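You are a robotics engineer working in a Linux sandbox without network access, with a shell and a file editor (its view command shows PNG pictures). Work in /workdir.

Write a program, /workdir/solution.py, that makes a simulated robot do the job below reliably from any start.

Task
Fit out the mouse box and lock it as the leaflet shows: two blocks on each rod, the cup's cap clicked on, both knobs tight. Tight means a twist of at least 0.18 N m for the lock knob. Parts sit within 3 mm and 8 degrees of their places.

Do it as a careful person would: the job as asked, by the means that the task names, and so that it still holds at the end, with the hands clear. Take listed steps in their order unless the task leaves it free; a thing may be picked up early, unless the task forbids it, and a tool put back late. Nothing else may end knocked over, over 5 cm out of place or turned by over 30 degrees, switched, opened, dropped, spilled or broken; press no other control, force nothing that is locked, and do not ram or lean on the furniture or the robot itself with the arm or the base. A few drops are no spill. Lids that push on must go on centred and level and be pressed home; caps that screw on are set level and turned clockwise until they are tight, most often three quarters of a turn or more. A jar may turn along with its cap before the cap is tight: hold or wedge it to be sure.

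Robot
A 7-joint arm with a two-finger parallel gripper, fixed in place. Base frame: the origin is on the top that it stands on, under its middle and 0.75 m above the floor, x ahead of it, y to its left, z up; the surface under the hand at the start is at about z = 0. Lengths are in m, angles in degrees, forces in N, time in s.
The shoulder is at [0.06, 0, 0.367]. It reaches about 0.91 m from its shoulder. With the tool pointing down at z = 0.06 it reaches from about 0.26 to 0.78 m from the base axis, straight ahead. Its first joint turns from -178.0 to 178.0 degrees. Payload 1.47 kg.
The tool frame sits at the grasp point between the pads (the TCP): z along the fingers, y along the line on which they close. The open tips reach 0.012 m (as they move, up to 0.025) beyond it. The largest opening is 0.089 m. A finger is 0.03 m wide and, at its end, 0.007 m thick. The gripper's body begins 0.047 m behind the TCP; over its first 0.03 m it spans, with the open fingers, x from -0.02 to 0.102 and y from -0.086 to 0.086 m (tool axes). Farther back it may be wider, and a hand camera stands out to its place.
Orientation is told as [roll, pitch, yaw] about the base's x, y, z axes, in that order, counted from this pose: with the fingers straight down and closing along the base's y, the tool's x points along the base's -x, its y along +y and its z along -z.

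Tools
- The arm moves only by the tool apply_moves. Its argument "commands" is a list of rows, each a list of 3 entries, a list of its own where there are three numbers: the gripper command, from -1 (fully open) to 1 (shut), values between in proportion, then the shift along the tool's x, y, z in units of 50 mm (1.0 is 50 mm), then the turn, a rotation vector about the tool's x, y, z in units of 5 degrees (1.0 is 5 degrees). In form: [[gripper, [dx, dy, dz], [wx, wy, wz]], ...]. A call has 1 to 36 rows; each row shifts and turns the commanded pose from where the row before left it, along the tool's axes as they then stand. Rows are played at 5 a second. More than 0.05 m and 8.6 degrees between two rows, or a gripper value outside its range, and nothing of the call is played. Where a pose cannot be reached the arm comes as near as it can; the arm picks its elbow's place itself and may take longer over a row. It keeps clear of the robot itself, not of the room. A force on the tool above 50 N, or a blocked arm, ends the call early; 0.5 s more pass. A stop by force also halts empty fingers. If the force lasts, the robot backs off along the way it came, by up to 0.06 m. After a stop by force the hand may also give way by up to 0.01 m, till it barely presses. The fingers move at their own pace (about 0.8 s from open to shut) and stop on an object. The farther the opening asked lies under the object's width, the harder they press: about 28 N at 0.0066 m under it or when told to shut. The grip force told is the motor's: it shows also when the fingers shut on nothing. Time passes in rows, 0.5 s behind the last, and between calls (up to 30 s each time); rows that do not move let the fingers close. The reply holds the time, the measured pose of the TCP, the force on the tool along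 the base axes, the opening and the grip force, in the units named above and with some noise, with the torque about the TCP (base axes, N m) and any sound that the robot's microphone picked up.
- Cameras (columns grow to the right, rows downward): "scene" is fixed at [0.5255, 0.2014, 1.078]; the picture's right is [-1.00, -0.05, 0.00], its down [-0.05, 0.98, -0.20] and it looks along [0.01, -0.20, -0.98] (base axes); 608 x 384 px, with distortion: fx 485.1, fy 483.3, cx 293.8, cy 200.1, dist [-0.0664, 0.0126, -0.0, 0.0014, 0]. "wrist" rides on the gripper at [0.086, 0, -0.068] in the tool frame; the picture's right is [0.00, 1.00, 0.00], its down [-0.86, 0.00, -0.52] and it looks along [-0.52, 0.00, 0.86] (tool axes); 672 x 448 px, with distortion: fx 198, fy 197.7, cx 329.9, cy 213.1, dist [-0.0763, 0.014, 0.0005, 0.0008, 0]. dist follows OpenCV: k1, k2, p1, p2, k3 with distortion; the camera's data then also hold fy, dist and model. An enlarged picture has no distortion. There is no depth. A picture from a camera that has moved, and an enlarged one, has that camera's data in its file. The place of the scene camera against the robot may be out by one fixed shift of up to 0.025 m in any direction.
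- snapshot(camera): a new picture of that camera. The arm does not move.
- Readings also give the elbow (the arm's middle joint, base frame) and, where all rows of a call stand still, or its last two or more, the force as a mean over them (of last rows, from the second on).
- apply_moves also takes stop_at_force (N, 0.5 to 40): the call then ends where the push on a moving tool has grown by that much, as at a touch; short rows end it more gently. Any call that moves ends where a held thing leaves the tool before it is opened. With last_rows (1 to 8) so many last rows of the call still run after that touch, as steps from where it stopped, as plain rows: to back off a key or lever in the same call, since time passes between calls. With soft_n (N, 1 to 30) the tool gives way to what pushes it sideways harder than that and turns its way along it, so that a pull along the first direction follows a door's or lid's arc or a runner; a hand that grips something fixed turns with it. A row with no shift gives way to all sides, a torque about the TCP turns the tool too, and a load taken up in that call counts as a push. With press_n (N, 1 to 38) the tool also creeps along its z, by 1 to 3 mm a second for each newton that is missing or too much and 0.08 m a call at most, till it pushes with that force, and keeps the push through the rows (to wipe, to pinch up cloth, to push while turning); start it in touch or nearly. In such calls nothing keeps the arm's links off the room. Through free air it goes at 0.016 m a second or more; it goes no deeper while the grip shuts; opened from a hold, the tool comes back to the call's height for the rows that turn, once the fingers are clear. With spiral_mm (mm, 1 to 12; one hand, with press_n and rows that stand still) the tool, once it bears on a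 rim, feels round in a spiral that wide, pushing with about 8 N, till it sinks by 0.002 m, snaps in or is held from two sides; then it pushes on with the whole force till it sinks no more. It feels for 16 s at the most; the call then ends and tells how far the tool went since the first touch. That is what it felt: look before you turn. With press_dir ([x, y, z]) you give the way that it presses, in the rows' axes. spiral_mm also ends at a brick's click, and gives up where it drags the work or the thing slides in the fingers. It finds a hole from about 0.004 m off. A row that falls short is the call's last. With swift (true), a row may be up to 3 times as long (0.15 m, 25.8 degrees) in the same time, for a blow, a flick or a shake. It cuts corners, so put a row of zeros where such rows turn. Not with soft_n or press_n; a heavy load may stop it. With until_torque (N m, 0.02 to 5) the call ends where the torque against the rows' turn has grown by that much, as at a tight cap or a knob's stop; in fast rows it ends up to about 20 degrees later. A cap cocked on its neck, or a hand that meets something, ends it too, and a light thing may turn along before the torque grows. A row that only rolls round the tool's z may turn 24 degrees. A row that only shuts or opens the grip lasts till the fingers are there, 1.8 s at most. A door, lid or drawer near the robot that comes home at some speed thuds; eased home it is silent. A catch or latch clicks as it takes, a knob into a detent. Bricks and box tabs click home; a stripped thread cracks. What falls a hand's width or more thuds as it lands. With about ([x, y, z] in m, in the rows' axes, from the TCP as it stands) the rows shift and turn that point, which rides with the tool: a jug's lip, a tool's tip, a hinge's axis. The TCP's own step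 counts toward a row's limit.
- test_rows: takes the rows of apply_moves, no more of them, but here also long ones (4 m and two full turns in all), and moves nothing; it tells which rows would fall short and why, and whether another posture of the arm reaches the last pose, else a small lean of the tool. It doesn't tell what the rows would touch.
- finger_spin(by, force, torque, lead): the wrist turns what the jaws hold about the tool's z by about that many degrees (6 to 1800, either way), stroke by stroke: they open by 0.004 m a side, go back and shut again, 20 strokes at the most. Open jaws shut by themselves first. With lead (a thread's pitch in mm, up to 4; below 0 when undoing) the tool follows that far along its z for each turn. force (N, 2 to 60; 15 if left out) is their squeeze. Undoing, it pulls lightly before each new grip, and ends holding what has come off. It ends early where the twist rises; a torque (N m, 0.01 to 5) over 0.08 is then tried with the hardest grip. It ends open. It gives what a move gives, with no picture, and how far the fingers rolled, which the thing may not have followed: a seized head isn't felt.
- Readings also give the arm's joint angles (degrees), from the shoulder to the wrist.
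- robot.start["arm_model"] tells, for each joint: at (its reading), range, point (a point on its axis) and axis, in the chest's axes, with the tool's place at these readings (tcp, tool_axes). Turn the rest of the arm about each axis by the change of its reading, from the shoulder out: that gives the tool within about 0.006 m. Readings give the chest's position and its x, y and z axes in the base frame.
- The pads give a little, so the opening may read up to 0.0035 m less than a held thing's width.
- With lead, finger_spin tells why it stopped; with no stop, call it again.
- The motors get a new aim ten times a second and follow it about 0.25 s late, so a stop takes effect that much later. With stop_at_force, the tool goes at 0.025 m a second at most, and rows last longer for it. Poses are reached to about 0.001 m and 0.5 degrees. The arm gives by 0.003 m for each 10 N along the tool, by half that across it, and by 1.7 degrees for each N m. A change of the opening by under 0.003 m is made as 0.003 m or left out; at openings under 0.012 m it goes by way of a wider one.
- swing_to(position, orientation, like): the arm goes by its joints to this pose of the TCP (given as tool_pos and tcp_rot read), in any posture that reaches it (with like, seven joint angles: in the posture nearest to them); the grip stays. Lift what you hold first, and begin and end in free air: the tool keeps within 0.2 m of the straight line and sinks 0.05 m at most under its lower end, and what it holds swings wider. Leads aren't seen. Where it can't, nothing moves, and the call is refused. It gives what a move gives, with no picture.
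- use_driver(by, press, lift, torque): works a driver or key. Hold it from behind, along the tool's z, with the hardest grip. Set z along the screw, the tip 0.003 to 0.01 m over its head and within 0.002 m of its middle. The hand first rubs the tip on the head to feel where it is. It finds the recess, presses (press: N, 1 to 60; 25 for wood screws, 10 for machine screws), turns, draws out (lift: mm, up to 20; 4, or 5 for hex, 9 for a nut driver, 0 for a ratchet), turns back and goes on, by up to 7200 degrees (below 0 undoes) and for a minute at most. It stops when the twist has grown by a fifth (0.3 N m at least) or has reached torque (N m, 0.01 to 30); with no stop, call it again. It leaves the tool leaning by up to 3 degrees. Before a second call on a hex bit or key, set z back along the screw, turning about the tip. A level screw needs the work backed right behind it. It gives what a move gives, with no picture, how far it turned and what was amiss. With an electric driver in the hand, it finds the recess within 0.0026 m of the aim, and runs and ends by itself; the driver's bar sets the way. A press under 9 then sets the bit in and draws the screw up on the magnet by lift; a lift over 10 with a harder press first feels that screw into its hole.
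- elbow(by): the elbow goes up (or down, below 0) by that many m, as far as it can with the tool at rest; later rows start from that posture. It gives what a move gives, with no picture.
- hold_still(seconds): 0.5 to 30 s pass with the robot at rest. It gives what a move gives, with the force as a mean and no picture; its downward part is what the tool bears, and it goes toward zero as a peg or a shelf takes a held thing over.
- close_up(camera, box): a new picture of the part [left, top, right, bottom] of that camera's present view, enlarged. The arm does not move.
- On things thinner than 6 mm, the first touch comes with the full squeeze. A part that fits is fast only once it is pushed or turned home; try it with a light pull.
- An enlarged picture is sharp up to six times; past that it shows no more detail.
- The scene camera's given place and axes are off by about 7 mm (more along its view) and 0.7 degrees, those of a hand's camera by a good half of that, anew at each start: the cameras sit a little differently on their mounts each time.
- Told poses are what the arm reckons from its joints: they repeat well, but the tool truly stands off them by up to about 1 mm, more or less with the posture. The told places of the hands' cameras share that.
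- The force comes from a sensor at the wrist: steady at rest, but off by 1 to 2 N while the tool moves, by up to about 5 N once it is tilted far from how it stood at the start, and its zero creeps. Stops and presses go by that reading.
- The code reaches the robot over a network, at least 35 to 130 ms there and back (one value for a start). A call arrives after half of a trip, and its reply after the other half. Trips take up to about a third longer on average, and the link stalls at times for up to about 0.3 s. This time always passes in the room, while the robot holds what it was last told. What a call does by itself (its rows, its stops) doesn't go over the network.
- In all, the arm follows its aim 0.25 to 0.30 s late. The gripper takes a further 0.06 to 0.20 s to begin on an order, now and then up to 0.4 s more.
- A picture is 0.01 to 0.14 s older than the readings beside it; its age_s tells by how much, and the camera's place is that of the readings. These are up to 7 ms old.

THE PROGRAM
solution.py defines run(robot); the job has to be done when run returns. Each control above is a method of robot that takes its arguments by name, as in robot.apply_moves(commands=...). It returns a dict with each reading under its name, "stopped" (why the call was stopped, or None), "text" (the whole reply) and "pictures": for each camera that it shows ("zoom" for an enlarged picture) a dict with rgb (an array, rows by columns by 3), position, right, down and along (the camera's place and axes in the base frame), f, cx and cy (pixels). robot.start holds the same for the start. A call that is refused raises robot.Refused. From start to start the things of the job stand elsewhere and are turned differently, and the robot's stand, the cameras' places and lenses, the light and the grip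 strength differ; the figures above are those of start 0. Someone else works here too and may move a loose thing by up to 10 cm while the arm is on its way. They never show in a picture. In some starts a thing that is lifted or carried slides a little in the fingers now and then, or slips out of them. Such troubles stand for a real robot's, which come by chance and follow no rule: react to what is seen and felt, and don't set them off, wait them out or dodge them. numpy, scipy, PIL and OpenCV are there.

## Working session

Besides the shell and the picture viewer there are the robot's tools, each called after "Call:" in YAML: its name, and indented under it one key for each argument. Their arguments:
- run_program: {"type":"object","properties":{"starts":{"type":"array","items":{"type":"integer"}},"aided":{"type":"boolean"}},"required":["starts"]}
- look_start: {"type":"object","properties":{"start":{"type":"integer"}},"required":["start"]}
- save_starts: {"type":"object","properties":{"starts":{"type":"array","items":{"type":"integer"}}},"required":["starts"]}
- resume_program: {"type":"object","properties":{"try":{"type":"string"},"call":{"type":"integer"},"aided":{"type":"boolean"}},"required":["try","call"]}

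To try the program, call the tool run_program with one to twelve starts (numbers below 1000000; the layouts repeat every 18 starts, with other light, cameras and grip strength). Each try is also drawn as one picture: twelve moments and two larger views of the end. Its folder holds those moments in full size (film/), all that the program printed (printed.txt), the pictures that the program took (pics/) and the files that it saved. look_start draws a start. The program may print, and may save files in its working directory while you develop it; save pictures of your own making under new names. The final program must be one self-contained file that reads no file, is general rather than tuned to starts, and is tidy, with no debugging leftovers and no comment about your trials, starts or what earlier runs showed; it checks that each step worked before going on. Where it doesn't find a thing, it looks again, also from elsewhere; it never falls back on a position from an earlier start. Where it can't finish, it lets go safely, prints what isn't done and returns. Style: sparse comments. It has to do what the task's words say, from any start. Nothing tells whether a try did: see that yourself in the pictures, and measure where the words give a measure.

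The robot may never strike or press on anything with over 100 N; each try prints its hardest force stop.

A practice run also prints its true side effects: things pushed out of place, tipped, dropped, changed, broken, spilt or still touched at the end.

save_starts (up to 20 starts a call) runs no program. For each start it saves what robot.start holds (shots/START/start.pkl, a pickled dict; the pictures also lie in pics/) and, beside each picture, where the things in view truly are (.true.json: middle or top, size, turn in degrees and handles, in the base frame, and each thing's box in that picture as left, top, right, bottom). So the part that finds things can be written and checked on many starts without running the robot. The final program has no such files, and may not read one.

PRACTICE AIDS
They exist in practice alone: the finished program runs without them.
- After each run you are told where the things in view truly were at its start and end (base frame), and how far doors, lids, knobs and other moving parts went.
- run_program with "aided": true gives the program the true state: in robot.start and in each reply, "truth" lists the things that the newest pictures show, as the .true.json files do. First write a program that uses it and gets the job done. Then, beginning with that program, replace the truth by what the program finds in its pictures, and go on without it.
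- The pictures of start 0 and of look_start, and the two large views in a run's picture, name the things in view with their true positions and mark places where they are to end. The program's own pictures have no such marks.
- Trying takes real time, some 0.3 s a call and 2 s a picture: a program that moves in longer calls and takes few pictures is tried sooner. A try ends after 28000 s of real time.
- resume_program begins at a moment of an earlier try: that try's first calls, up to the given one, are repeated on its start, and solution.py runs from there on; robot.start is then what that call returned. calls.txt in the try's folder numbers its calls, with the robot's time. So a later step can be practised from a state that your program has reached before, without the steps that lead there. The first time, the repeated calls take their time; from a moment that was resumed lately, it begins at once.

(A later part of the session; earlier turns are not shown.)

```bash
cd /workdir; grep -c "no knob" runs/019_start*/printed.txt | tr '\n' ' '; for s in 65 68 69; do echo == $s; grep "best -> knob\|note -> knob\|hunt\|inspect ->" runs/034_start$s/log.txt | grep -v "n=0" | grep "knob" | cut -c1-150 | head -22; done; grep -h "press ->" runs/034_start*/log.txt | awk '{print $5,$7}' | sort | uniq -c | tr '\n' ';'
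```

```text
runs/019_start30/printed.txt:0 runs/019_start31/printed.txt:0 runs/019_start32/printed.txt:1 runs/019_start33/printed.txt:1 runs/019_start34/printed.txt:1 runs/019_start35/printed.txt:1 runs/019_start36/printed.txt:0 runs/019_start37/printed.txt:0 runs/019_start38/printed.txt:0 runs/019_start39/printed.txt:0 runs/019_start40/printed.txt:0 runs/019_start41/printed.txt:0 == 65
 49   11   best -> knob standing n=495 0.40 [-359.   46.    8.] t0; 0.05 [-348.   67.   14.] t0
 49   11   best -> knob standing n=1074 0.81 [-288.  -34.   14.] t0; 0.43 [-359.   46.    8.] t0
 52   11   note -> knob [-288.2  -34.3   13.5] tilt 0.0 
350   37  hunt ('knob', array([-119.8,    0.4,   93.6]))
353   38   best -> knob standing n=35580 0.38 [16. 29. 99.] t90; 0.29 [-26.  34.  93.] t0; 0.28 [17. 26. 99.] t90; 0.24 [-23.  35.  93.] t180
353   38   best -> knob fallen n=66000 0.42 [-15.  53.  98.] t76; 0.41 [-35.  52.  99.] t76; 0.39 [-42.  57. 101.] t103; 0.36 [-23.  57. 100.] t103; 0
362   40    best -> knob standing n=31520 0.23 [-14.  39.  99.] t90; 0.20 [-14.  35.  93.] t180; 0.19 [-40.  40.  93.] t180; 0.15 [-10.  34.  93.] t0
362   43    best -> knob fallen n=72000 0.14 [-17.  38.  94.] t148; 0.12 [-51.  51.  94.] t62; 0.12 [-38.  36.  87.] t157; 0.07 [-52.  55.  96.] t115;
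362   43   inspect -> 0.23 knob [-13.8  35.2  88.2] tilt 0.0 
371   45    best -> knob standing n=31520 0.22 [-55.  42.  99.] t90; 0.20 [-41.  35.  93.] t180; 0.18 [-44.  39.  93.] t0; 0.10 [-61.  51.  93.] t180
371   47    best -> knob fallen n=72000 0.18 [-42.  37.  87.] t167; 0.17 [-59.  41.  96.] t62; 0.15 [-52.  51.  95.] t63; 0.06 [-52.  55.  96.] t116; 
371   47   inspect -> 0.22 knob [-54.8  41.5  98.6] tilt 90.0 
380   49    best -> knob standing n=4700 0.22 [-63.  37.  93.] t0; 0.22 [-60.  35.  93.] t180; 0.18 [-61.  33.  99.] t90; 0.12 [-65.  35.  99.] t90
380   50    best -> knob fallen n=42000 0.22 [-62.  29.  97.] t103; 0.21 [-60.  37.  89.] t43; 0.19 [-61.  35.  92.] t63; 0.17 [-62.  35.  94.] t137; 
380   50   inspect -> 0.30 knob [-62.3  33.3  95.8] tilt 75.6 
383   51   best -> knob standing n=27180 0.43 [-27.  29.  99.] t90; 0.33 [-27.  24.  99.] t90; 0.16 [ 5. 30. 99.] t90; 0.12 [ 4. 23. 99.] t90
383   52   best -> knob fallen n=66000 0.40 [-21.  51.  96.] t70; 0.39 [-8. 51. 97.] t69; 0.35 [-12.  56.  98.] t109; 0.25 [ 5. 32. 98.] t31; -0.81 [ 
392   54    best -> knob standing n=25200 0.29 [-43.  33.  99.] t90; 0.25 [-24.  38.  99.] t90; 0.23 [-19.  37.  93.] t180; 0.23 [-39.  41.  99.] t90
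392   56    best -> knob fallen n=72000 0.21 [-21.  50.  93.] t57; 0.20 [-41.  44.  90.] t80; 0.19 [-46.  43.  90.] t112; 0.18 [-42.  36.  90.] t143; 
392   56   inspect -> 0.29 knob [-43.   32.8  98.7] tilt 90.0 
395   56   best -> knob standing n=31420 0.28 [ 6. 30. 99.] t90; 0.25 [-20.  44.  99.] t90; 0.18 [ 7. 33. 93.] t0; 0.17 [ 6. 24. 99.] t90
395   57   best -> knob fallen n=66000 0.18 [ 8. 34. 95.] t52; 0.18 [ 6. 33. 99.] t147; 0.14 [ 8. 34. 92.] t31; 0.11 [  3.  33. 100.] t127; 0.05 [-8. 
== 68
 49   11   best -> knob standing n=274 0.35 [-361.   15.    8.] t0
 49   11   best -> knob standing n=1041 0.81 [-295.  -37.   14.] t0; 0.45 [-361.   13.    9.] t0
 52   11   note -> knob [-295.   -36.5   13.5] tilt 0.0 
356   38  hunt ('knob', array([-119.5,    0.3,   93.7]))
359   39   best -> knob standing n=34020 0.34 [17. 26. 99.] t90; 0.32 [ 8. 28. 99.] t90; 0.30 [13. 34. 93.] t0; 0.19 [ 9. 40. 99.] t90
359   40   best -> knob fallen n=66000 0.42 [-23.  52.  99.] t76; 0.42 [-33.  53.  96.] t76; 0.36 [-9. 52. 98.] t76; 0.33 [-20.  56. 102.] t103; 0.33 
368   41    best -> knob standing n=31500 0.22 [-25.  42.  99.] t90; 0.21 [-41.  40.  93.] t180; 0.19 [-52.  42.  99.] t90; 0.16 [-54.  43.  99.] t90
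368   44    best -> knob fallen n=72000 0.20 [-59.  37.  87.] t143; 0.14 [-52.  50.  96.] t65; 0.12 [-61.  48.  88.] t159; 0.12 [-42.  40.  86.] t151;
368   44   inspect -> 0.22 knob [-41.9  39.4  88.3] tilt 0.0 
377   45    best -> knob standing n=4920 0.34 [-63.  29.  99.] t90; 0.25 [-61.  34.  93.] t180; 0.19 [-72.  34.  99.] t90; 0.17 [-64.  34.  93.] t0
377   47    best -> knob fallen n=42000 0.23 [-61.  35.  91.] t175; 0.23 [-61.  36.  90.] t40; 0.23 [-61.  34.  93.] t144; 0.19 [-61.  35.  87.] t15; 
377   47   inspect -> 0.34 knob [-62.8  29.3  98.8] tilt 90.0 
380   48   best -> knob standing n=23200 0.38 [14. 30. 99.] t90; 0.35 [14. 23. 99.] t90; 0.27 [15. 34. 93.] t180; 0.20 [13. 32. 93.] t0
380   49   best -> knob fallen n=66000 0.40 [-7. 50. 99.] t69; 0.39 [ 4. 22. 97.] t78; 0.33 [-17.  55.  99.] t108; 0.17 [  8.  32. 101.] t149; 0.16 [ 
389   51    best -> knob standing n=21980 0.26 [-8. 40. 99.] t90; 0.25 [-34.  39.  99.] t90; 0.24 [-15.  35.  93.] t180; 0.22 [-14.  37.  99.] t90
389   53    best -> knob fallen n=72000 0.21 [-11.  40.  97.] t61; 0.19 [-7. 39. 97.] t119; 0.17 [-14.  40.  96.] t33; 0.16 [-15.  42.  93.] t123; 0.1
389   53   inspect -> 0.26 knob [-8.1 39.6 98.8] tilt 90.0 
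392   54   best -> knob standing n=28380 0.36 [ 7. 30. 99.] t90; 0.28 [ 6. 24. 99.] t90; 0.25 [16. 34. 93.] t180; 0.08 [11. 43. 99.] t90
392   55   best -> knob fallen n=66000 0.44 [-64.  42. 101.] t82; 0.25 [15. 34. 93.] t49; 0.21 [-69.  43. 101.] t97; 0.12 [ 6. 33. 95.] t17; 0.08 [ 5.
401   56    best -> knob standing n=23640 0.26 [-63.  41.  99.] t90; 0.17 [-58.  34.  93.] t0; 0.15 [-61.  49.  93.] t180; 0.10 [-61.  48.  93.] t0
401   59    best -> knob fallen n=72000 0.26 [-64.  41.  98.] t80; 0.18 [-60.  44.  94.] t102; 0.14 [-69.  41.  99.] t99; 0.09 [-60.  47.  95.] t138; 
401   59   inspect -> 0.26 knob [-62.7  41.1  98.8] tilt 90.0 
== 69
 47   11   best -> knob standing n=733 0.88 [-300.   54.   14.] t0; 0.27 [-359.   -6.   13.] t0; 0.01 [-312.   31.   14.] t0
 47   11   best -> knob standing n=1073 0.81 [-298.   54.   13.] t0; 0.45 [-358.  -10.    9.] t0
 47   11   note -> knob [-300.    53.8   13.5] tilt 0.0 
408   61  hunt ('knob', array([-120. ,    0.1,   94.3]))
411   62   best -> knob standing n=34000 0.48 [-64.  26.  99.] t90; 0.32 [ 1. 27. 99.] t90; 0.25 [ 0. 23. 99.] t90; 0.19 [11. 43. 99.] t90
411   63   best -> knob fallen n=66000 0.43 [-15.  50.  96.] t76; 0.36 [-20.  54. 102.] t103; 0.34 [-36.  54. 100.] t102; 0.28 [-53.  54.  99.] t103; 
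420   64    best -> knob standing n=19540 0.18 [-22.  35.  94.] t180; 0.18 [-63.  37.  99.] t90; 0.14 [-62.  48.  94.] t180; 0.09 [-63.  47.  94.] t0
420   67    best -> knob fallen n=72000 0.18 [-64.  41.  93.] t70; 0.17 [-62.  50.  93.] t135; 0.14 [-70.  44.  90.] t103; 0.14 [-61.  46.  90.] t45; 
420   67   inspect -> 0.18 knob [-21.7  35.   93.7] tilt 180.0 
429   69    best -> knob standing n=31520 0.24 [-26.  38.  99.] t90; 0.24 [-41.  37.  94.] t0; 0.16 [-56.  40.  99.] t90; 0.15 [-43.  32.  94.] t180
429   71    best -> knob fallen n=72000 0.19 [-54.  37.  96.] t150; 0.16 [-52.  49.  94.] t69; 0.13 [-33.  55.  96.] t109; 0.10 [-52.  55.  96.] t109;
429   71   inspect -> 0.26 knob [-20.6  38.4  99.2] tilt 90.0 
438   73    best -> knob standing n=4860 0.24 [-65.  35.  94.] t0; 0.20 [-71.  36.  99.] t90; 0.20 [-64.  35.  94.] t180; 0.14 [-63.  29.  99.] t90
438   74    best -> knob fallen n=42000 0.23 [-64.  25.  99.] t103; 0.17 [-62.  34.  90.] t158; 0.17 [-63.  30.  95.] t142; 0.12 [-62.  46.  88.] t161
438   74   inspect -> 0.30 knob [-63.9  30.   96.7] tilt 76.2 
441   75   best -> knob standing n=25600 0.40 [ 3. 22. 99.] t90; 0.35 [-28.  21.  99.] t90; 0.33 [ 2. 27. 99.] t90; 0.13 [-10.  32.  94.] t180
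441   76   best -> knob fallen n=66000 0.36 [-9. 47. 98.] t70; 0.30 [-8. 53. 99.] t109; 0.21 [ 5. 30. 95.] t29; 0.16 [  2.  29. 102.] t144; 0.13 [  2.
450   78    best -> knob standing n=24720 0.20 [-42.  36.  94.] t180; 0.19 [-41.  39.  99.] t90; 0.18 [-39.  39.  99.] t90; 0.14 [-37.  41.  99.] t90
450   80    best -> knob fallen n=72000 0.20 [-35.  42.  93.] t91; 0.16 [-40.  42.  93.] t88; 0.16 [-44.  37.  92.] t30; 0.15 [-43.  36.  96.] t165; 0
450   80   inspect -> 0.21 knob [-36.   38.4  99.2] tilt 90.0 
459   82    best -> knob standing n=22580 0.23 [-13.  38.  99.] t90; 0.21 [-20.  35.  94.] t180; 0.19 [-16.  37.  99.] t90; 0.18 [-15.  40.  99.] t90
459   84    best -> knob fallen n=72000 0.23 [-16.  40.  96.] t145; 0.18 [-16.  41.  94.] t50; 0.18 [-17.  42.  91.] t123; 0.17 [-19.  36.  95.] t24; 
      1 False -0.0;      5 False -0.1;      1 False -0.2;      1 False -0.3;      4 False -0.4;      2 False -0.5;      2 False -0.6;      1 False -0.7;      4 False -0.8;      3 False -0.9;      1 False -1.2;      1 False 0.0;      1 False 1.2;      1 False 1.4;      1 True -0.1;      1 True -0.3;      1 True -0.5;      1 True -0.6;      1 True -0.7;      1 True -0.8;      1 True 0.2;      1 True 1.1;
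```

```bash
cd /workdir && for s in $(seq 58 69); do echo -n "$s: "; grep -h "press ->" runs/034_start$s/log.txt | awk '{printf "%s %s | ", $5,$7}'; grep -n -o "sound[^']*'" runs/034_start$s/log.txt | tr '\n' ' '; echo; done; sed -n '/click_on/,/check_inside/p' runs/034_start58/log.txt | sed 's/J \[[^]]*\] el [0-9.]*//' | cut -c1-230 | head -24
```

```text
58: False -0.9 | False -0.5 | False -0.0 | 
59: True -0.6 | False -0.9 | False -0.5 | 
60: False -0.6 | False -0.8 | False -0.6 | 
61: True -0.5 | False 0.0 | False -0.1 | 
62: True -0.3 | False -0.8 | False -0.7 | 
63: True 1.1 | False 1.4 | False 1.2 | 
64: False -0.4 | False -0.1 | False -0.1 | 
65: True -0.8 | False -0.9 | False -0.8 | 
66: True -0.7 | False -0.4 | False -0.1 | 
67: False -0.1 | False -0.4 | False -0.4 | 
68: True 0.2 | False -0.2 | False -0.3 | 
69: True -0.1 | False -0.8 | False -1.2 | 
270   32  click_on cap [  0.2 -35.9  56.8] tilt 0.0 
271   32   . apply 3  [  0.3 -36.6 124. ] F [0.2, 0.0, -0.1] gap 88.8  
272   32   . apply 1  [  0.7 -36.2 124. ] F [0.1, -0.1, 0.2] gap 0.0  ['mean force: [0.01, -0.14, 0.18]']
273   32   . apply 2  [  0.5 -36.2  94.2] F [0.4, -0.1, 0.5] gap 0.0  
274   32   . apply 1  [  0.  -35.8  93. ] F [0.2, -0.1, 0.3] gap 0.0  
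275   32   . apply 1  [  0.2 -36.   94.3] F [0.2, -0.1, 0.2] gap 0.0  
276   32   . apply 13 {'stop_at_force': 30} [  0.8 -36.2  83.8] F [-0.6, -0.6, 3.3] gap 0.0  ["stopped in row 13: the force on the tool changed by as much as was asked; the commanded pose now lies on the row's line, as far along a
277   32   . apply 1  [ -0.9 -35.8  88.6] F [-0.2, 0.0, -0.1] gap 0.0  
278   32   . apply 10 {'stop_at_force': 3} [  0.5 -35.8  83.6] F [0.0, -0.2, 0.7] gap 0.0  ["stopped in row 8: the force on the tool changed by as much as was asked; the commanded pose now lies on the row's line, as far along as t
279   32   . apply 1  [  0.5 -35.6  89.3] F [0.0, -0.2, 0.0] gap 0.0  
280   32   . apply 3  [ -0.1 -35.6 139.5] F [0.0, -0.1, -0.1] gap 0.0  
280   32   press -> False proud -0.9
280   32   confirm cap [  0.2 -35.9  54.4] tilt 0.0 
281   32    . apply 1  [  0.  -35.7 140. ] F [0.1, 0.0, 0.0] gap 88.8  ['mean force: [0.07, -0.11, 0.05]']
282   32    look -> pic 282 f 673
282   32    track_box -> [-0.1  0.7 -0.5] -0.05 q 0.97
282   32    refit -> 0.85 cap [  0.4 -34.9  54.6] tilt 0.0 
282   32  check_inside 
```

```bash
cd /workdir && ls runs | tail -20 && grep -n -i "snap\|click" runs/034_start{58,60,64,67}/log.txt | head -40; wc -l dev/src/*
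```

```text
031_start51
031_start52
031_start53
031_start54
031_start55
031_start56
031_start57
033_start52
034_start58
034_start59
034_start60
034_start61
034_start62
034_start63
034_start64
034_start65
034_start66
034_start67
034_start68
034_start69
runs/034_start58/log.txt:450:266   32    . apply 11 {'stop_at_force': 7} [ -0.1 -32.2  76.1] F [0.0, -0.7, -0.3] gap 39.5 J [19, 38, 11, 109, 4, 37, 69] el 0.57 ['heard: snap', "stopped in row 11: the force on the tool changed by as much as was asked; the commanded pose now lies on the row's line, as far along as the tool got"]
runs/034_start58/log.txt:459:270   32  click_on cap [  0.2 -35.9  56.8] tilt 0.0 
runs/034_start60/log.txt:452:268   35    . apply 11 {'stop_at_force': 7} [ -1.5 -31.8  76. ] F [-0.2, 0.3, 0.3] gap 39.6 J [-21, 39, 1, 104, 5, 46, 27] el 0.56 ['heard: snap', "stopped in row 11: the force on the tool changed by as much as was asked; the commanded pose now lies on the row's line, as far along as the tool got"]
runs/034_start60/log.txt:461:272   35  click_on cap [  0.7 -36.   56.4] tilt 0.0 
runs/034_start64/log.txt:470:279   39    . apply 11 {'stop_at_force': 7} [  0.3 -29.2  76.4] F [1.3, -0.5, -0.8] gap 40.0 J [36, 37, -7, 109, 21, 38, 57] el 0.57 ['heard: snap', "stopped in row 11: the force on the tool changed by as much as was asked; the commanded pose now lies on the row's line, as far along as the tool got"]
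runs/034_start64/log.txt:479:283   39  click_on cap [ -0.1 -36.   56.8] tilt 0.0 
runs/034_start67/log.txt:449:265   33    . apply 11 {'stop_at_force': 7} [  0.4 -29.5  76. ] F [0.1, -0.8, -0.1] gap 39.9 J [51, 34, -24, 119, 37, 38, 45] el 0.58 ['heard: snap', "stopped in row 11: the force on the tool changed by as much as was asked; the commanded pose now lies on the row's line, as far along as the tool got"]
runs/034_start67/log.txt:458:269   34  click_on cap [  0.6 -35.8  56.5] tilt 0.0 
   148 dev/src/10_geometry.py
   312 dev/src/20_models.py
   354 dev/src/30_vision.py
   192 dev/src/35_search.py
   174 dev/src/40_arm.py
   181 dev/src/50_plan.py
   736 dev/src/60_job.py
  2097 total
```

```bash
cd /workdir && cat dev/src/60_job.py
```

```text
# ---------------------------------------------------------------- the job

TILES = np.array([(x, y, 0.01) for i, x in enumerate((0.29, 0.1, -0.1, -0.29)) for y in (-0.03, 0.14)[::(-1) ** i]])
SIGHT = turn(-16 * EY) @ UP  # the line of sight, in the tool frame, that the open fingers leave most room around
HOVER = 0.022
DEAREST = 28  # the highest cost of a carry
FOUND = 0.5  # the least quality of a part that is found again
SNUG, TIGHT = 0.23, 0.33  # N m: the twist that has to be felt on a knob, and that of the last nip
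UPRIGHT, SIDEWAYS, UPSIDE_DOWN = (3, 0, 0), (11, 90, 90), (16, 180, 180)  # a detour's cost, the tilt when let go and when at rest
LAYINGS = {BAFFLE: [SIDEWAYS], ROD: [SIDEWAYS], BLOCK: [UPRIGHT, (4.5, 35, 0), SIDEWAYS], LID: [UPRIGHT],
           **{kind: [UPRIGHT, (4.5, tipped, 0), SIDEWAYS, UPSIDE_DOWN] for kind, tipped in ((CUP, 28), (CAP, 50), (KNOB, 15))}}


@dataclass
class Plan:
    cost: float
    part: Body
    grip: Grip
    seat: Seat
    start: Approach
    goal: Approach

    @property
    def pick(self):
        return self.start.stand(self.grip)


def overlaps(body, others):
    def meets(other):
        distance, widths = apart(body.at, other.at), min(body.kind.size[:2]) + min(other.kind.size[:2])
        beside = distance < 0.3 * widths + 0.003 and abs(body.at[2] - other.at[2]) < 0.01
        return beside or body.kind is other.kind and distance < body.kind.size[0] / 2

    return any(map(meets, others))


def resting_in(body, kind):
    """A body of another kind on the same foot: a holder's part, or a part's holder."""
    foot = body.at - body.axis * body.kind.size[2] / 2
    return Body(kind, rigid(swing(body.axis, UP) @ body.pose[:3, :3], foot + kind.size[2] / 2 * UP))


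class Job:
    def __init__(self, robot):
        self.robot, self.arm = robot, Arm(robot)
        self.box, self.bare = Body(BOX, np.eye(4)), None
        self.parts, self.fixtures = [], []
        self.held, self.in_hand, self.width = None, None, 0.0
        self.driven, self.surveyed, self.checked = set(), False, False
        self.just_found, self.lid_rest, self.misses = None, None, []

    # ---- what is known

    def seats(self):
        return [replace(seat, pose=self.box.pose @ seat.pose) for seat in leaflet()]

    def sitter(self, seat):
        return next((part for part in self.parts if part is not self.held and seat.holds(part)), None)

    def loose(self, kind):
        seats = self.seats()
        return [part for part in self.parts if part.kind is kind and not any(seat.holds(part) for seat in seats)]

    def on_box(self, body):
        x, y, z = apply(inverse(self.box.pose), body.at)
        return abs(x) < 0.13 and abs(y) < 0.07 and z > 0.028

    def anchor(self, body):
        """What a body moves with: the box, or the bench."""
        return self.box if self.on_box(body) else Body(BOX, np.eye(4))

    def missed(self, body):
        """The tool's poses in earlier vain tries at a body that lay the same way."""
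        return [tool for other, tool in self.misses if other.kind is body.kind and alike(body, other, 0.006, 12)]

    def relief(self, *without):
        bodies = [self.box, *self.fixtures, *self.parts]
        return self.bare.plus([body.cloud for body in bodies if body not in without and body is not self.held])

    def holders(self, kind):
        """Seats in the empty holders for a kind of part."""
        others = [part for part in self.parts if part is not self.held]
        return [Seat(kind, resting_in(body, kind).pose, body.kind.size[2], body.kind) for body in self.fixtures
                if body.kind is HOLDERS.get(kind) and all(apart(part.at, body.at) > 0.015 for part in others)]

    def free_spot(self, relief):
        """The roomiest place on the board where the hand can also lean aside, and the direction to that side."""
        spots = slab(*(BOARD + np.array([1, -1, 1, -1]) * 0.035), BOARD_TOP, 0.015)
        bare = (relief.heights < BOARD_TOP + MM).astype(np.uint8)
        room = cv2.distanceTransform(bare, cv2.DIST_L2, 5).ravel()[relief.cells(spots)] * MM
        aside, leaning = unit(np.cross(UP, spots - self.arm.base[:3, 3])), np.full(len(spots), 8.0)
        for side in (aside, -aside):
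            x, z = unit(side + UP), unit(side - UP)
            tools = np.array([*map(rigid, np.stack([x, np.cross(z, x), z], -1), spots + 0.01 * UP - 0.025 * z)])
            costs = self.arm.strain(tools[:, :3, 3], tools[:, :3, :3]) + crowding(tools, hand_points(0.05)[::5], relief)
            leaning = np.minimum(leaning, costs)
        best = np.argmax(room.clip(0, 0.08) - 0.008 * leaning - 0.02 * apart(spots, self.box.at))
        return spots[best], aside[best]

    # ---- moving and looking

    def route(self, goal, start=None, in_hand=None):
        """The way to a pose: high with an empty hand, low and slow with a load."""
        start = self.arm.tool if start is None else start
        if in_hand is None:
            points = np.vstack([hand_points(gap)[::5] for gap in (FULL_GAP, 0.045, 0)])
            return self.arm.route(start, goal, self.relief(), points, 0.025, 0.06, 0.04)
        cloud = in_hand.cloud
        points = np.vstack([hand_points(0.04)[::4], in_hand.hull, cloud[::len(cloud) // 400]])
        return self.arm.route(start, goal, self.relief(), points, 0.016, 0.025, 0.02)

    def go(self, goal):
        for last in (self.held, True):
            stopped = self.arm.follow(self.route(goal, in_hand=self.in_hand))
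            self.check_hold()
            error = inverse(goal) @ self.arm.tool
            there = not stopped and np.linalg.norm(error[:3, 3]) < 0.005 and np.linalg.norm(turn_vector(error[:3, :3])) < 3
            if there and (last or not self.arm.flipped):
                return self.arm.raise_elbow()
            if last:
                raise Trouble(f'the arm fell short: {stopped}')
            self.arm.unwind()

    def view(self, point, distance, half, direction=-UP):
        """Takes the empty hand to where the camera sees a point from about a direction, and looks."""
        arm, relief = self.arm, self.relief()
        if arm.flipped:
            arm.unwind()
        angles = grid(span(-40, 40, 8), span(-24, 24, 8), range(0, 360, 15))
        R = Rotation.from_euler('yxz', angles, degrees=True).as_matrix() @ TOOL_DOWN
        at = point - R @ (distance * SIGHT + arm.camera[:3, 3])
        costs = (angle(R @ SIGHT, direction) / 10) ** 2 + (angle(R[..., 2], -UP) / 40) ** 2 + (angles[:, 1] / 20) ** 2
        costs += arm.strain(at, R)
        arm.opening = FULL_GAP
        for _ in range(8):
            i = costs.argmin()
            goal = rigid(R[i], at[i])
            goal = moved(goal, max(0, relief.shortfall(apply(goal, hand_points(FULL_GAP)), 10) + 0.012) * UP)
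            if arm.reaches(self.route(goal)):
                self.go(goal)
                return arm.look(point, half)
            costs[(R * R[i]).sum((1, 2)) > 2.8] = np.inf
        raise Trouble('no viewpoint is in reach')

    def stand_over(self, point, gap, without):
        """The best upright pose with the fingertips at a point."""
        tools = np.array([rigid(turn(yaw * UP) @ TOOL_DOWN, point + tip_reach(gap) * UP) for yaw in range(0, 360, 10)])
        costs = crowding(tools, hand_points(gap), self.relief(*without)).clip(0, 5)
        return tools[np.argmin(costs + self.arm.strain(tools[:, :3, 3], tools[:, :3, :3]))]

    # ---- finding things

    def find_box(self):
        arm, level = self.arm, Relief.level(0)
        arm.base, self.parts, self.fixtures = np.eye(4), [], []
        arm.shift(max(0.0, 0.36 - arm.tool[2, 3]) * UP, 0.04)
        height, width = self.robot.start['pictures']['scene']['rgb'].shape[:2]
        guess = spot_box(View(self.robot.close_up(camera='scene', box=[0, 0, width, height])['pictures']['zoom'], arm.base))
        sweep = [turn(bearing * UP) @ EX * 0.55 for bearing in (0, 35, -35, 70, -70)]
        for target in sweep if guess is None else [guess[:3, 3], *sweep]:
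            arm.base = np.eye(4)
            at = unit(target) * np.clip(apart(target, 0) - 0.09, 0.35, 0.6) + 0.35 * UP
            arm.follow(arm.route(arm.tool, rigid(arm.rolled(at, -UP, 0), at), level, hand_points(FULL_GAP)[::20], 0, 0.32, 0.04))
            arm.raise_elbow()
            rough = spot_box(arm.look())
            if rough is not None and self.survey_box(rough):
                return
        raise Missing('the box was not found')

    def survey_box(self, rough):
        """Looks at the box from all round, which also calibrates the camera, and lays the bench frame under it."""
        arm, views = self.arm, []
        arm.base, arm.mount[:], self.box.pose = inverse(rough), np.eye(4), np.eye(4)
        self.bare = Relief.bare(arm.base)
        for roll, lean in ((0, 0), (90, 0), (90, 30), (0, 30), (-90, 30), (-90, 0)):
            at = (0.175 if lean else 0.16) * UP
            self.go(rigid(arm.rolled(at, -UP, roll) @ turn(lean * EY), at))
            views.append(arm.look(0.07 * UP, 0.095 if roll else 0.13))
        if calibrate(self.box, views, self.bare, arm.mount) < 0.6:
            return False
        bench = rigid(turn(turn_vector(self.box.pose[:3, :3]) * UP), self.box.at)
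        arm.base, self.box.pose = inverse(bench) @ arm.base, inverse(bench) @ self.box.pose
        self.bare = Relief.bare(arm.base)
        self.fixtures = [Body(STUD, self.box.pose @ rigid(at=(s * STUD_X, 0, STUD_TOP - STUD.size[2] / 2))) for s in (1, -1)]
        return True

    def track_box(self, view):
        """Measures the box in a view, which cancels the arm's own error there; what is on the box moves with it."""
        level = rigid(turn(turn_vector(self.box.pose[:3, :3]) * UP), self.box.at * [1, 1, 0])
        box, relief = Body(BOX, level), self.relief()
        quality = fit(box, [view], relief, (1.5, 1.5, 0.7), (0.1, 0.1, 0.3), (2, 1, 0.6))
        if quality < 0.55:
            box.pose = level
            slide_to_edges(box, [view], relief, (12, 12, 0), 1.5, (-3, 0, 3))
            quality = fit(box, [view], relief, (1.5, 1.5, 0.7), (0.1, 0.1, 1), (2, 1, 0.6))
        if quality < 0.55:
            box.pose = level
            quality = home_in(box, [self.arm.look(held=self.held)], self.bare, (110, 110, 0), range(-30, 31, 3))
        if quality >= 0.55:
            change = box.pose @ inverse(self.box.pose)
            for body in [body for body in self.parts + self.fixtures if self.on_box(body) and body is not self.held] + [self.box]:
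                body.pose = change @ body.pose

    def survey(self):
        """Finds the parts that stand on the board, and the holders."""
        views = [self.view(centre, 0.3, 0.14) for centre in TILES]
        for kind, count in ((LID, 1), (BAFFLE, 2), (BLOCK, 4), (CAP, 1), (KNOB, 2), (CUP, 1), (ROD_HOLDER, 2)):
            leads, doubts, relief = [], [], self.relief()

            def free(at):
                alone = relief.under(at, int(0.4 * min(kind.size[:2]) / MM) + 5 * (not kind.colour)) < BOARD_TOP + MM
                return alone & (bool(kind.colour) | (relief.under(at) > 0))

            for centre, view in zip(TILES, views):
                search = Search(kind, [view], relief, self.parts + self.fixtures, centre, 0.15)
                R, at = search.flat()
                found = search.best(R[free(at)], at[free(at)], True, count + 1)
                leads += [(quality + search.merit(body), quality, body)
                          for quality, body in found if quality > 0.3 and free(body.at)]
            for _, quality, body in sorted(leads, key=lambda lead: -lead[0]):
                if count and len(doubts) < 6 and not overlaps(body, self.parts + self.fixtures + doubts):
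                    plain = kind.colour and kind is not BAFFLE and quality > kind.sure + 0.1
                    if plain or self.verify(body) and not overlaps(body, self.parts + self.fixtures):
                        self.note(resting_in(body, ROD) if kind is ROD_HOLDER else body)
                        count -= 1
                    else:
                        doubts.append(body)
        self.surveyed = True

    def verify(self, body):
        """Takes a close, slanting look at something that seemed to be there."""
        half = body.kind.size.max() / 2 + 0.03
        view = self.view(body.top, max(0.18, 2 * half), half, self.sight_lines(body)[0])
        if body.kind is ROD_HOLDER:
            return self.refit(body, view, 3) > 0.4 and self.refit(resting_in(body, ROD), view, 0) > 0.5
        return self.refit(body, view, 15 if body.kind is BAFFLE else 3) > body.kind.sure

    def slant(self, point, heading, lean):
        """A line of sight that leans from the vertical; at heading 0 it runs toward the robot."""
        toward_base = np.degrees(np.arctan2(*(self.arm.base[1::-1, 3] - point[1::-1])))
        return turn((toward_base + heading) * UP) @ turn(-lean * EY) @ -UP

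    def open_slants(self, point, headings):
        """Slanting lines of sight near some headings, turned aside where something hides the point."""
        relief, around, slants = self.relief(), disc(*point, 0.0125, 0.005), []
        options = np.array([self.slant(point, heading, 24) for heading in range(0, 360, 15)])
        costs = np.array([relief.hides(around, point - 0.19 * option).mean() for option in options])
        for heading in headings:
            slants.append(options[np.argmin(costs + angle(options, self.slant(point, heading, 24)) / 110)])
            costs += angle(options, slants[-1]) < 20
        return slants

    def sight_lines(self, body):
        """Two good directions to see a standing body from."""
        if body.kind is not BAFFLE:
            return self.slant(body.at, 0, 15), self.slant(body.at, 120, 15)
        normal = body.pose[:3, 1] * np.sign(body.pose[:3, 1] @ (self.box.at + 0.1 * EY - body.at))
        return -UP - 0.45 * normal, 0.45 * normal - UP

    def note(self, part):
        """Keeps a part in mind, and the holder that it must be standing in."""
        self.parts.append(part)
        if part.kind is LID and part.tilt < 3 and part.at[2] < 0.01:
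            self.lid_rest = part.pose
        standing = part.kind in HOLDERS and part.tilt < 8 and part.at[2] < 0.035
        if standing and all(apart(part.at, body.at) > 0.015 for body in self.fixtures):
            self.fixtures.append(resting_in(part, HOLDERS[part.kind]))

    def ground(self, point):
        """Where a small part would lie under a point."""
        return np.r_[point[:2], min(self.relief().under(point, 5), FLOOR) + 0.01]

    def inspect(self, lost, point, radius, top, headings):
        """Looks for a part near a point from three more sides; returns the best match's quality and body."""
        kind, views, relief = lost.kind, [top], self.relief()
        half = radius + kind.size.max() / 2
        for direction in self.open_slants(point, headings):
            with contextlib.suppress(Trouble):
                views.append(self.view(point, max(0.19, 2 * half), half, direction))
< truncated lines 281-436 >
....opening = pick.opening
        hover = moved(above, 0.025 * UP)
        if part is self.just_found or np.linalg.norm(turn_vector(hover[:3, :3].T @ arm.tool[:3, :3])) > 12:
            self.go(hover)
        self.just_found = None
        arm.settle(hover)
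        arm.follow(line(hover, above, 0.005) + line(above, pick.tool, 0.003), stop_at_force=8)
        short = arm.tool[2, 3] - pick.tool[2, 3]
        if short < 0.003:
            if arm.reading['stopped']:
                arm.shift(0.0012 * UP)
            arm.grip(0)
            self.held, self.width = part, width
            self.in_hand = Body(kind, inverse(arm.tool) @ part.pose)
            if -0.0036 < arm.gap - width < 0.002 and self.look_in_hand(arm.look(part.at, half, part), False):
                arm.shift(0.016 * (part.axis if kind in (ROD, BAFFLE) and part.tilt < 35 else UP), 0.005)
                self.check_hold()
                return plan
            self.held, self.in_hand = None, None
            arm.grip(pick.opening)
        arm.follow(line(arm.tool, above, 0.01) + [hover])
        self.misses.append((Body(kind, plan.start.poses[0]), pick.tool))
        self.lose(part, 'was not between the fingers')

    def slid_poses(self, view, axes, thin):
        """Where the held part may have slid to in the fingers, each with how unlikely that is."""
        pose, pads = self.held.pose, apply(view.tool, 0.015 * UP)
        if thin:
            slides = np.outer(range(-18, 12, 2), way_out(view.tool))
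        else:
            slides = grid(range(-12, 13, 4), [0], range(-12, 13, 3)) @ axes.T
            slides = slides[np.linalg.norm(slides, axis=1) < 14.5]
        return ([(0.06 + 0.002 * abs(slide[2]) + 0.008 * apart(slide, 0), moved(pose, slide * MM)) for slide in slides]
                + [(0.28, rigid(turn(by * axes[:, 1]), pads) @ moved(pose, -pads)) for by in (-14, -7, 7, 14)])

    def look_in_hand(self, view, may_have_slid):
        """Measures the held part, which shifts as the fingers close; tells whether it was made out."""
        part, relief, side = self.held, self.relief(), view.tool[:3, 1]
        part.pose = view.tool @ self.in_hand.pose
        if len(contours(part, view, relief)[0]) < 20:
            return True
        thin = self.width < 0.01  # then its size does not tell its distance
        sight = unit(across(part.at - view.eye, side))
        axes, best = np.c_[sight, side, np.cross(sight, side)], (-1, part.pose)
        trials = [(0, part.pose)] + (self.slid_poses(view, axes, thin) if may_have_slid else [])
        for doubt, pose in sorted(trials, key=lambda trial: trial[0]):
            if best[0] < 0.95 - doubt:
                view.held = Body(part.kind, pose)
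                shift = (0.3 if thin else 1.5 if doubt else 0.7, 1, 1)
                tilt = (3, 0.5, 3) if thin and doubt else (0.5, 1, 1.5) if doubt or not may_have_slid else 0.3
                reaches = (3, 2, 1.5, 1, 0.5) if thin and doubt else (2, 1.5, 1, 0.5)
                quality = fit(view.held, [view], relief, axes * shift, view.tool[:3, :3] * tilt, reaches) - doubt
                best = max(best, (quality, view.held.pose), key=lambda result: result[0])
        view.held = part
        if best[0] < 0.65 * part.kind.sure:
            return False
        part.pose, self.in_hand.pose = best[1], inverse(view.tool) @ best[1]
        return True

    def deliver(self, plan):
        """Carries the held part to the plan's seat, sets it in and lets go."""
        arm, part, seat = self.arm, self.held, plan.seat
        place = plan.goal.stand(plan.grip)
        lie = max(plan.goal.poses, key=lambda pose: (pose * (place.tool @ self.in_hand.pose))[:3, :3].sum())
        anchor = self.anchor(seat)
        lie = inverse(anchor.pose) @ lie

        def goal():
            return anchor.pose @ lie @ inverse(self.in_hand.pose)

        for spiral in (4, 5, 7, 7):
            self.go(moved(goal(), (seat.entry + HOVER) * UP))
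            view = arm.look(apply(arm.tool, self.in_hand.at) - 0.01 * UP, part.kind.size.max() / 2 + 0.035, part)
            if not self.look_in_hand(view, True) and seat.entry:
                raise Trouble(f'the {part.kind.name} cannot be made out in the hand')
            if anchor is self.box and part.kind not in (LID, KNOB):
                self.track_box(view)
            if apart(goal()[:3, 3], arm.tool[:3, 3]) < 0.015:
                mouth = self.mouth(seat, view, apply(goal(), self.in_hand.at))
                if self.set_down(seat, moved(goal(), mouth * (seat.guide is not ROD)), mouth * (seat.guide is ROD), spiral):
                    break
                arm.shift(max(0.0, goal()[2, 3] + seat.entry + HOVER - arm.tool[2, 3]) * UP, 0.01)
                self.check_hold()
        else:
            raise Trouble(f'the {part.kind.name} does not go in')
        self.let_go(place.opening)
        if not seat.entry:
            self.lose(part, 'was set down to be gripped anew')
        pose = anchor.pose @ lie
        self.confirm(part, moved(pose, np.clip(part.at[2] - pose[2, 3], seat.proud / 2, seat.proud) * UP))

    def mouth(self, seat, view, centre):
        """How far the top of the seat's guide lies off the seat's middle."""
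        bodies = self.parts + self.fixtures
        guide = next((body for body in bodies if body.kind is seat.guide and apart(body.at, centre) < 0.01), None)
        if guide is None:
            return np.zeros(3)
        if guide.kind in (STUD, CUP, ROD_HOLDER):
            trial = Body(guide.kind, guide.pose)
            if fit(trial, [view], self.relief(guide), (1.5, 1.5, 0.3), 0.1, (2, 1, 0.6)) > 0.5:
                guide.pose = trial.pose
        return (guide.top - centre) * [1, 1, 0]

    def set_down(self, seat, goal, offset, spiral):
        """Lowers the held part by feel, entering with an offset; tells whether it went in."""
        arm, force = self.arm, 5 if seat.kind is ROD else 7
        above, entry, engaged = (moved(goal, offset + (seat.entry + height) * UP) for height in (0.016, 0.003, -0.004))
        deepest = moved(goal, -0.005 * UP)
        arm.settle(above, 0.01)
        self.check_hold()
        arm.follow(line(above, entry, 0.004) + line(entry, engaged, 0.002) + line(engaged, deepest, 0.003), stop_at_force=force)
        allowed = max(seat.proud + 0.0027, 0.35 * seat.entry) if seat.entry else 0.03
        early, gained, searched = arm.tool[2, 3] - goal[2, 3] - seat.entry, 1.0, False
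        for _ in range(7):
            self.check_hold()
            height = arm.tool[2, 3] - goal[2, 3]
            if height <= allowed or searched and gained < 0.7 * MM:
                break
            if gained < 0.7 * MM:
                arm.bear_down([arm.tool] * 3, force + 3, spiral_mm=spiral)
                searched = True
            else:
                arm.shift(-(height + 0.005) * UP, 0.002, stop_at_force=force)
            gained = height - (arm.tool[2, 3] - goal[2, 3])
        if arm.tool[2, 3] - goal[2, 3] <= allowed:
            return True
        if seat.kind is ROD and 0.002 < abs(early) < 0.012:  # the height of the touch tells how far it is from the camera
            sight = unit(self.in_hand.at - arm.camera[:3, 3])
            self.in_hand.pose = moved(self.in_hand.pose, sight * early / max(-arm.tool[2, :3] @ sight, 0.5))
        return False

    def let_go(self, opening):
        arm = self.arm
        self.held.pose = arm.tool @ self.in_hand.pose
        self.held, self.in_hand = None, None
        arm.grip(opening)
        clear = moved(arm.tool, 0.02 * way_out(arm.tool))
        arm.follow(line(arm.tool, clear, 0.01) + line(clear, moved(clear, 0.035 * UP), 0.02))

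    def confirm(self, part, pose):
        """Checks by sight that a part sits in a pose."""
        arm, kind, at = self.arm, part.kind, pose[:3, 3]
        half, anchor = kind.size.max() / 2 + 0.035, self.anchor(part)
        part.pose, pose = pose, inverse(anchor.pose) @ pose
        if arm.tool[2, 3] > 0.125:
            arm.grip(FULL_GAP)
        for direction in (None,) * (kind is not BAFFLE) + self.sight_lines(part):
            view = arm.look(at, half) if direction is None else self.view(at, max(0.18, 2 * half), half, direction)
            if anchor is self.box and kind not in (LID, KNOB):
                self.track_box(view)
            part.pose = anchor.pose @ pose
            if self.refit(part, view, 2) > kind.sure and apart(part.at, apply(anchor.pose, pose[:3, 3])) < 0.003:
                return
        self.lose(part, 'is not where it was put')

    def fill(self, seat):
        loose = self.loose(seat.kind)
        if not loose:
            raise Lost(f'no {seat.kind.name} is in sight', seat.kind, seat.at)
        part = min(loose, key=lambda part: self.plan(part, seat).cost - 30 * self.on_box(part) + apart(part.at, seat.at))
        self.deliver(self.fetch(part, seat))

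    def press(self, part, seat, forces):
        """Sets the closed fingertips on a part with each of some forces; tells whether it clicked, and notes its height."""
        arm, heard = self.arm, False
        below = [other for other in self.parts if apart(other.at, part.at) < 0.01]
        tool = self.stand_over(np.r_[part.at[:2], seat.at[2] + part.kind.size[2] / 2], 0, below)
        self.go(moved(tool, 0.04 * UP))
        arm.grip(0)
        arm.settle(moved(tool, (seat.proud + 0.006) * UP))
        for force in forces:
            deepest = tool[:3, 3] - (0.004 + 0.0004 * force) * UP
            arm.shift(deepest - arm.tool[:3, 3], 0.002 if force > 5 else 0.001, stop_at_force=force)
            heard |= 'snap' in arm.reading['text'] or 'click' in arm.reading['text']
            proud = arm.tool[2, 3] - tool[2, 3]
            arm.shift(0.006 * UP)
        arm.shift(0.05 * UP)
        part.pose = moved(part.pose, (seat.at[2] + proud - part.at[2]) * UP)
        return heard

    def click_on(self, cap, seat):
        heard = self.press(cap, seat, (30, 3))
        self.confirm(cap, cap.pose)
        if not heard and cap.at[2] - seat.at[2] > 0.0005:
            raise Trouble('the cap did not click on')

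    def tighten(self, knob, seat):
        arm = self.arm
        tool = self.stand_over(knob.top - 0.01 * UP, KNOB.size[0], [knob])
        arm.opening = KNOB.size[0] + 0.012
        self.go(moved(tool, 0.03 * UP))
        arm.settle(moved(tool, 0.02 * UP))
        arm.shift(-0.02 * UP, 0.004, stop_at_force=8)
        for _ in range(5):
            arm.reading = self.robot.finger_spin(by=1080, force=15, torque=SNUG, lead=1.0)
            if arm.reading['stopped']:
                break
        tight = 'twist' in (arm.reading['stopped'] or '')
        if tight:
            arm.reading = self.robot.finger_spin(by=40, force=15, torque=TIGHT, lead=1.0)
        arm.grip(KNOB.size[0] + 0.012)
        arm.shift(0.03 * UP)
        self.press(knob, seat, (3,))
        if not tight or knob.at[2] - seat.at[2] > 0.002:
            self.confirm(knob, knob.pose)
            raise Trouble('the knob is not tight')

    def check_inside(self):
        """A last look at what the lid will hide."""
        view = self.view(apply(self.box.pose, 0.06 * UP), 0.2, 0.09)
        self.track_box(view)
        for part in [part for part in self.parts if self.on_box(part) and part.kind in (BAFFLE, BLOCK, CAP)]:
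            covered = any(other.kind is BLOCK and apart(other.at, part.at) < 0.01 and other.at[2] > part.at[2]
                          for other in self.parts)
            if not covered and self.refit(Body(part.kind, part.pose), view, 2) < 0.45:
                self.confirm(part, part.pose)
        self.checked = True

    def open_seats(self):
        return [seat for seat in self.seats() if not self.sitter(seat) or seat.proud and self.sitter(seat) not in self.driven]

    def step(self, seat):
        part = self.sitter(seat)
        if self.arm.flipped:
            self.arm.unwind()
        if not self.surveyed:
            self.find_box()
            self.survey()
        elif part:
            (self.click_on if part.kind is CAP else self.tighten)(part, seat)
            self.driven.add(part)
        elif seat.kind is LID and not self.checked:
            self.check_inside()
        else:
            self.fill(seat)

    def put_down(self):
        """Sets whatever the hand holds in a holder or on a free spot, or failing that on what lies below."""
        part, relief = self.held, self.relief()
        self.checked &= part.kind is not LID
        grip = Grip(inverse(self.in_hand.pose), self.width, 0.0, 0)
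        goals = [(detour, stop, Approach(self.arm, part.kind, stop.pose, relief, grip.hand[None, :3, :3], stop.headings))
                 for detour, stop in self.stops(part, relief)]
        detour, stop, goal = min(goals, key=lambda goal: goal[0] + goal[2].stand(grip).cost)
        try:
            if goal.stand(grip).tool is not None:
                return self.deliver(Plan(detour, part, grip, stop, None, goal))
            self.go(moved(self.arm.tool, (stop.at - apply(self.arm.tool, self.in_hand.at)) * [1, 1, 0]))
        except Lost:
            raise
        except Trouble as trouble:
            print(trouble)
        self.arm.shift(-self.arm.tool[2, 3] * UP, 0.004, stop_at_force=5)
        self.check_hold()
        self.let_go(min(self.width + 0.012, FULL_GAP))
        self.lose(part, 'was put down')

    def recover(self, trouble):
        """Empties the hand and finds what has been lost; tells whether the job can go on."""
        lost = None
        for _ in range(5):
            print(trouble)
            if isinstance(trouble, Missing):
                break
            lost = trouble if isinstance(trouble, Lost) else lost
            try:
                if self.held:
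                    self.put_down()
                elif lost:
                    self.hunt(lost)
                return True
            except (Trouble, self.robot.Refused) as another:
                trouble = another
        return False

    def work(self):
        """Takes the leaflet's steps in turn, as long as they make headway."""
        fewest, steps = len(self.seats()) + 1, 0
        while (seats := self.open_seats()) and steps < 14:
            fewest, steps = min(fewest, len(seats)), 1 if len(seats) < fewest else steps + 1
            try:
                self.step(seats[0])
            except (Trouble, self.robot.Refused) as trouble:
                if not self.recover(trouble):
                    return

    def withdraw(self):
        arm = self.arm
        if self.held:
            arm.shift(-arm.tool[2, 3] * UP, 0.004, stop_at_force=5)
            self.let_go(min(self.width + 0.012, FULL_GAP))
        arm.shift(max(0.0, 0.25 - arm.tool[2, 3]) * UP, 0.03)
        arm.grip(FULL_GAP)


def run(robot):
    job = Job(robot)
    job.work()
    job.withdraw()
    left = [seat.kind.name for seat in job.open_seats()]
    print('Not done: ' + ', '.join(left) if left else 'The box is fitted out and locked.')
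```

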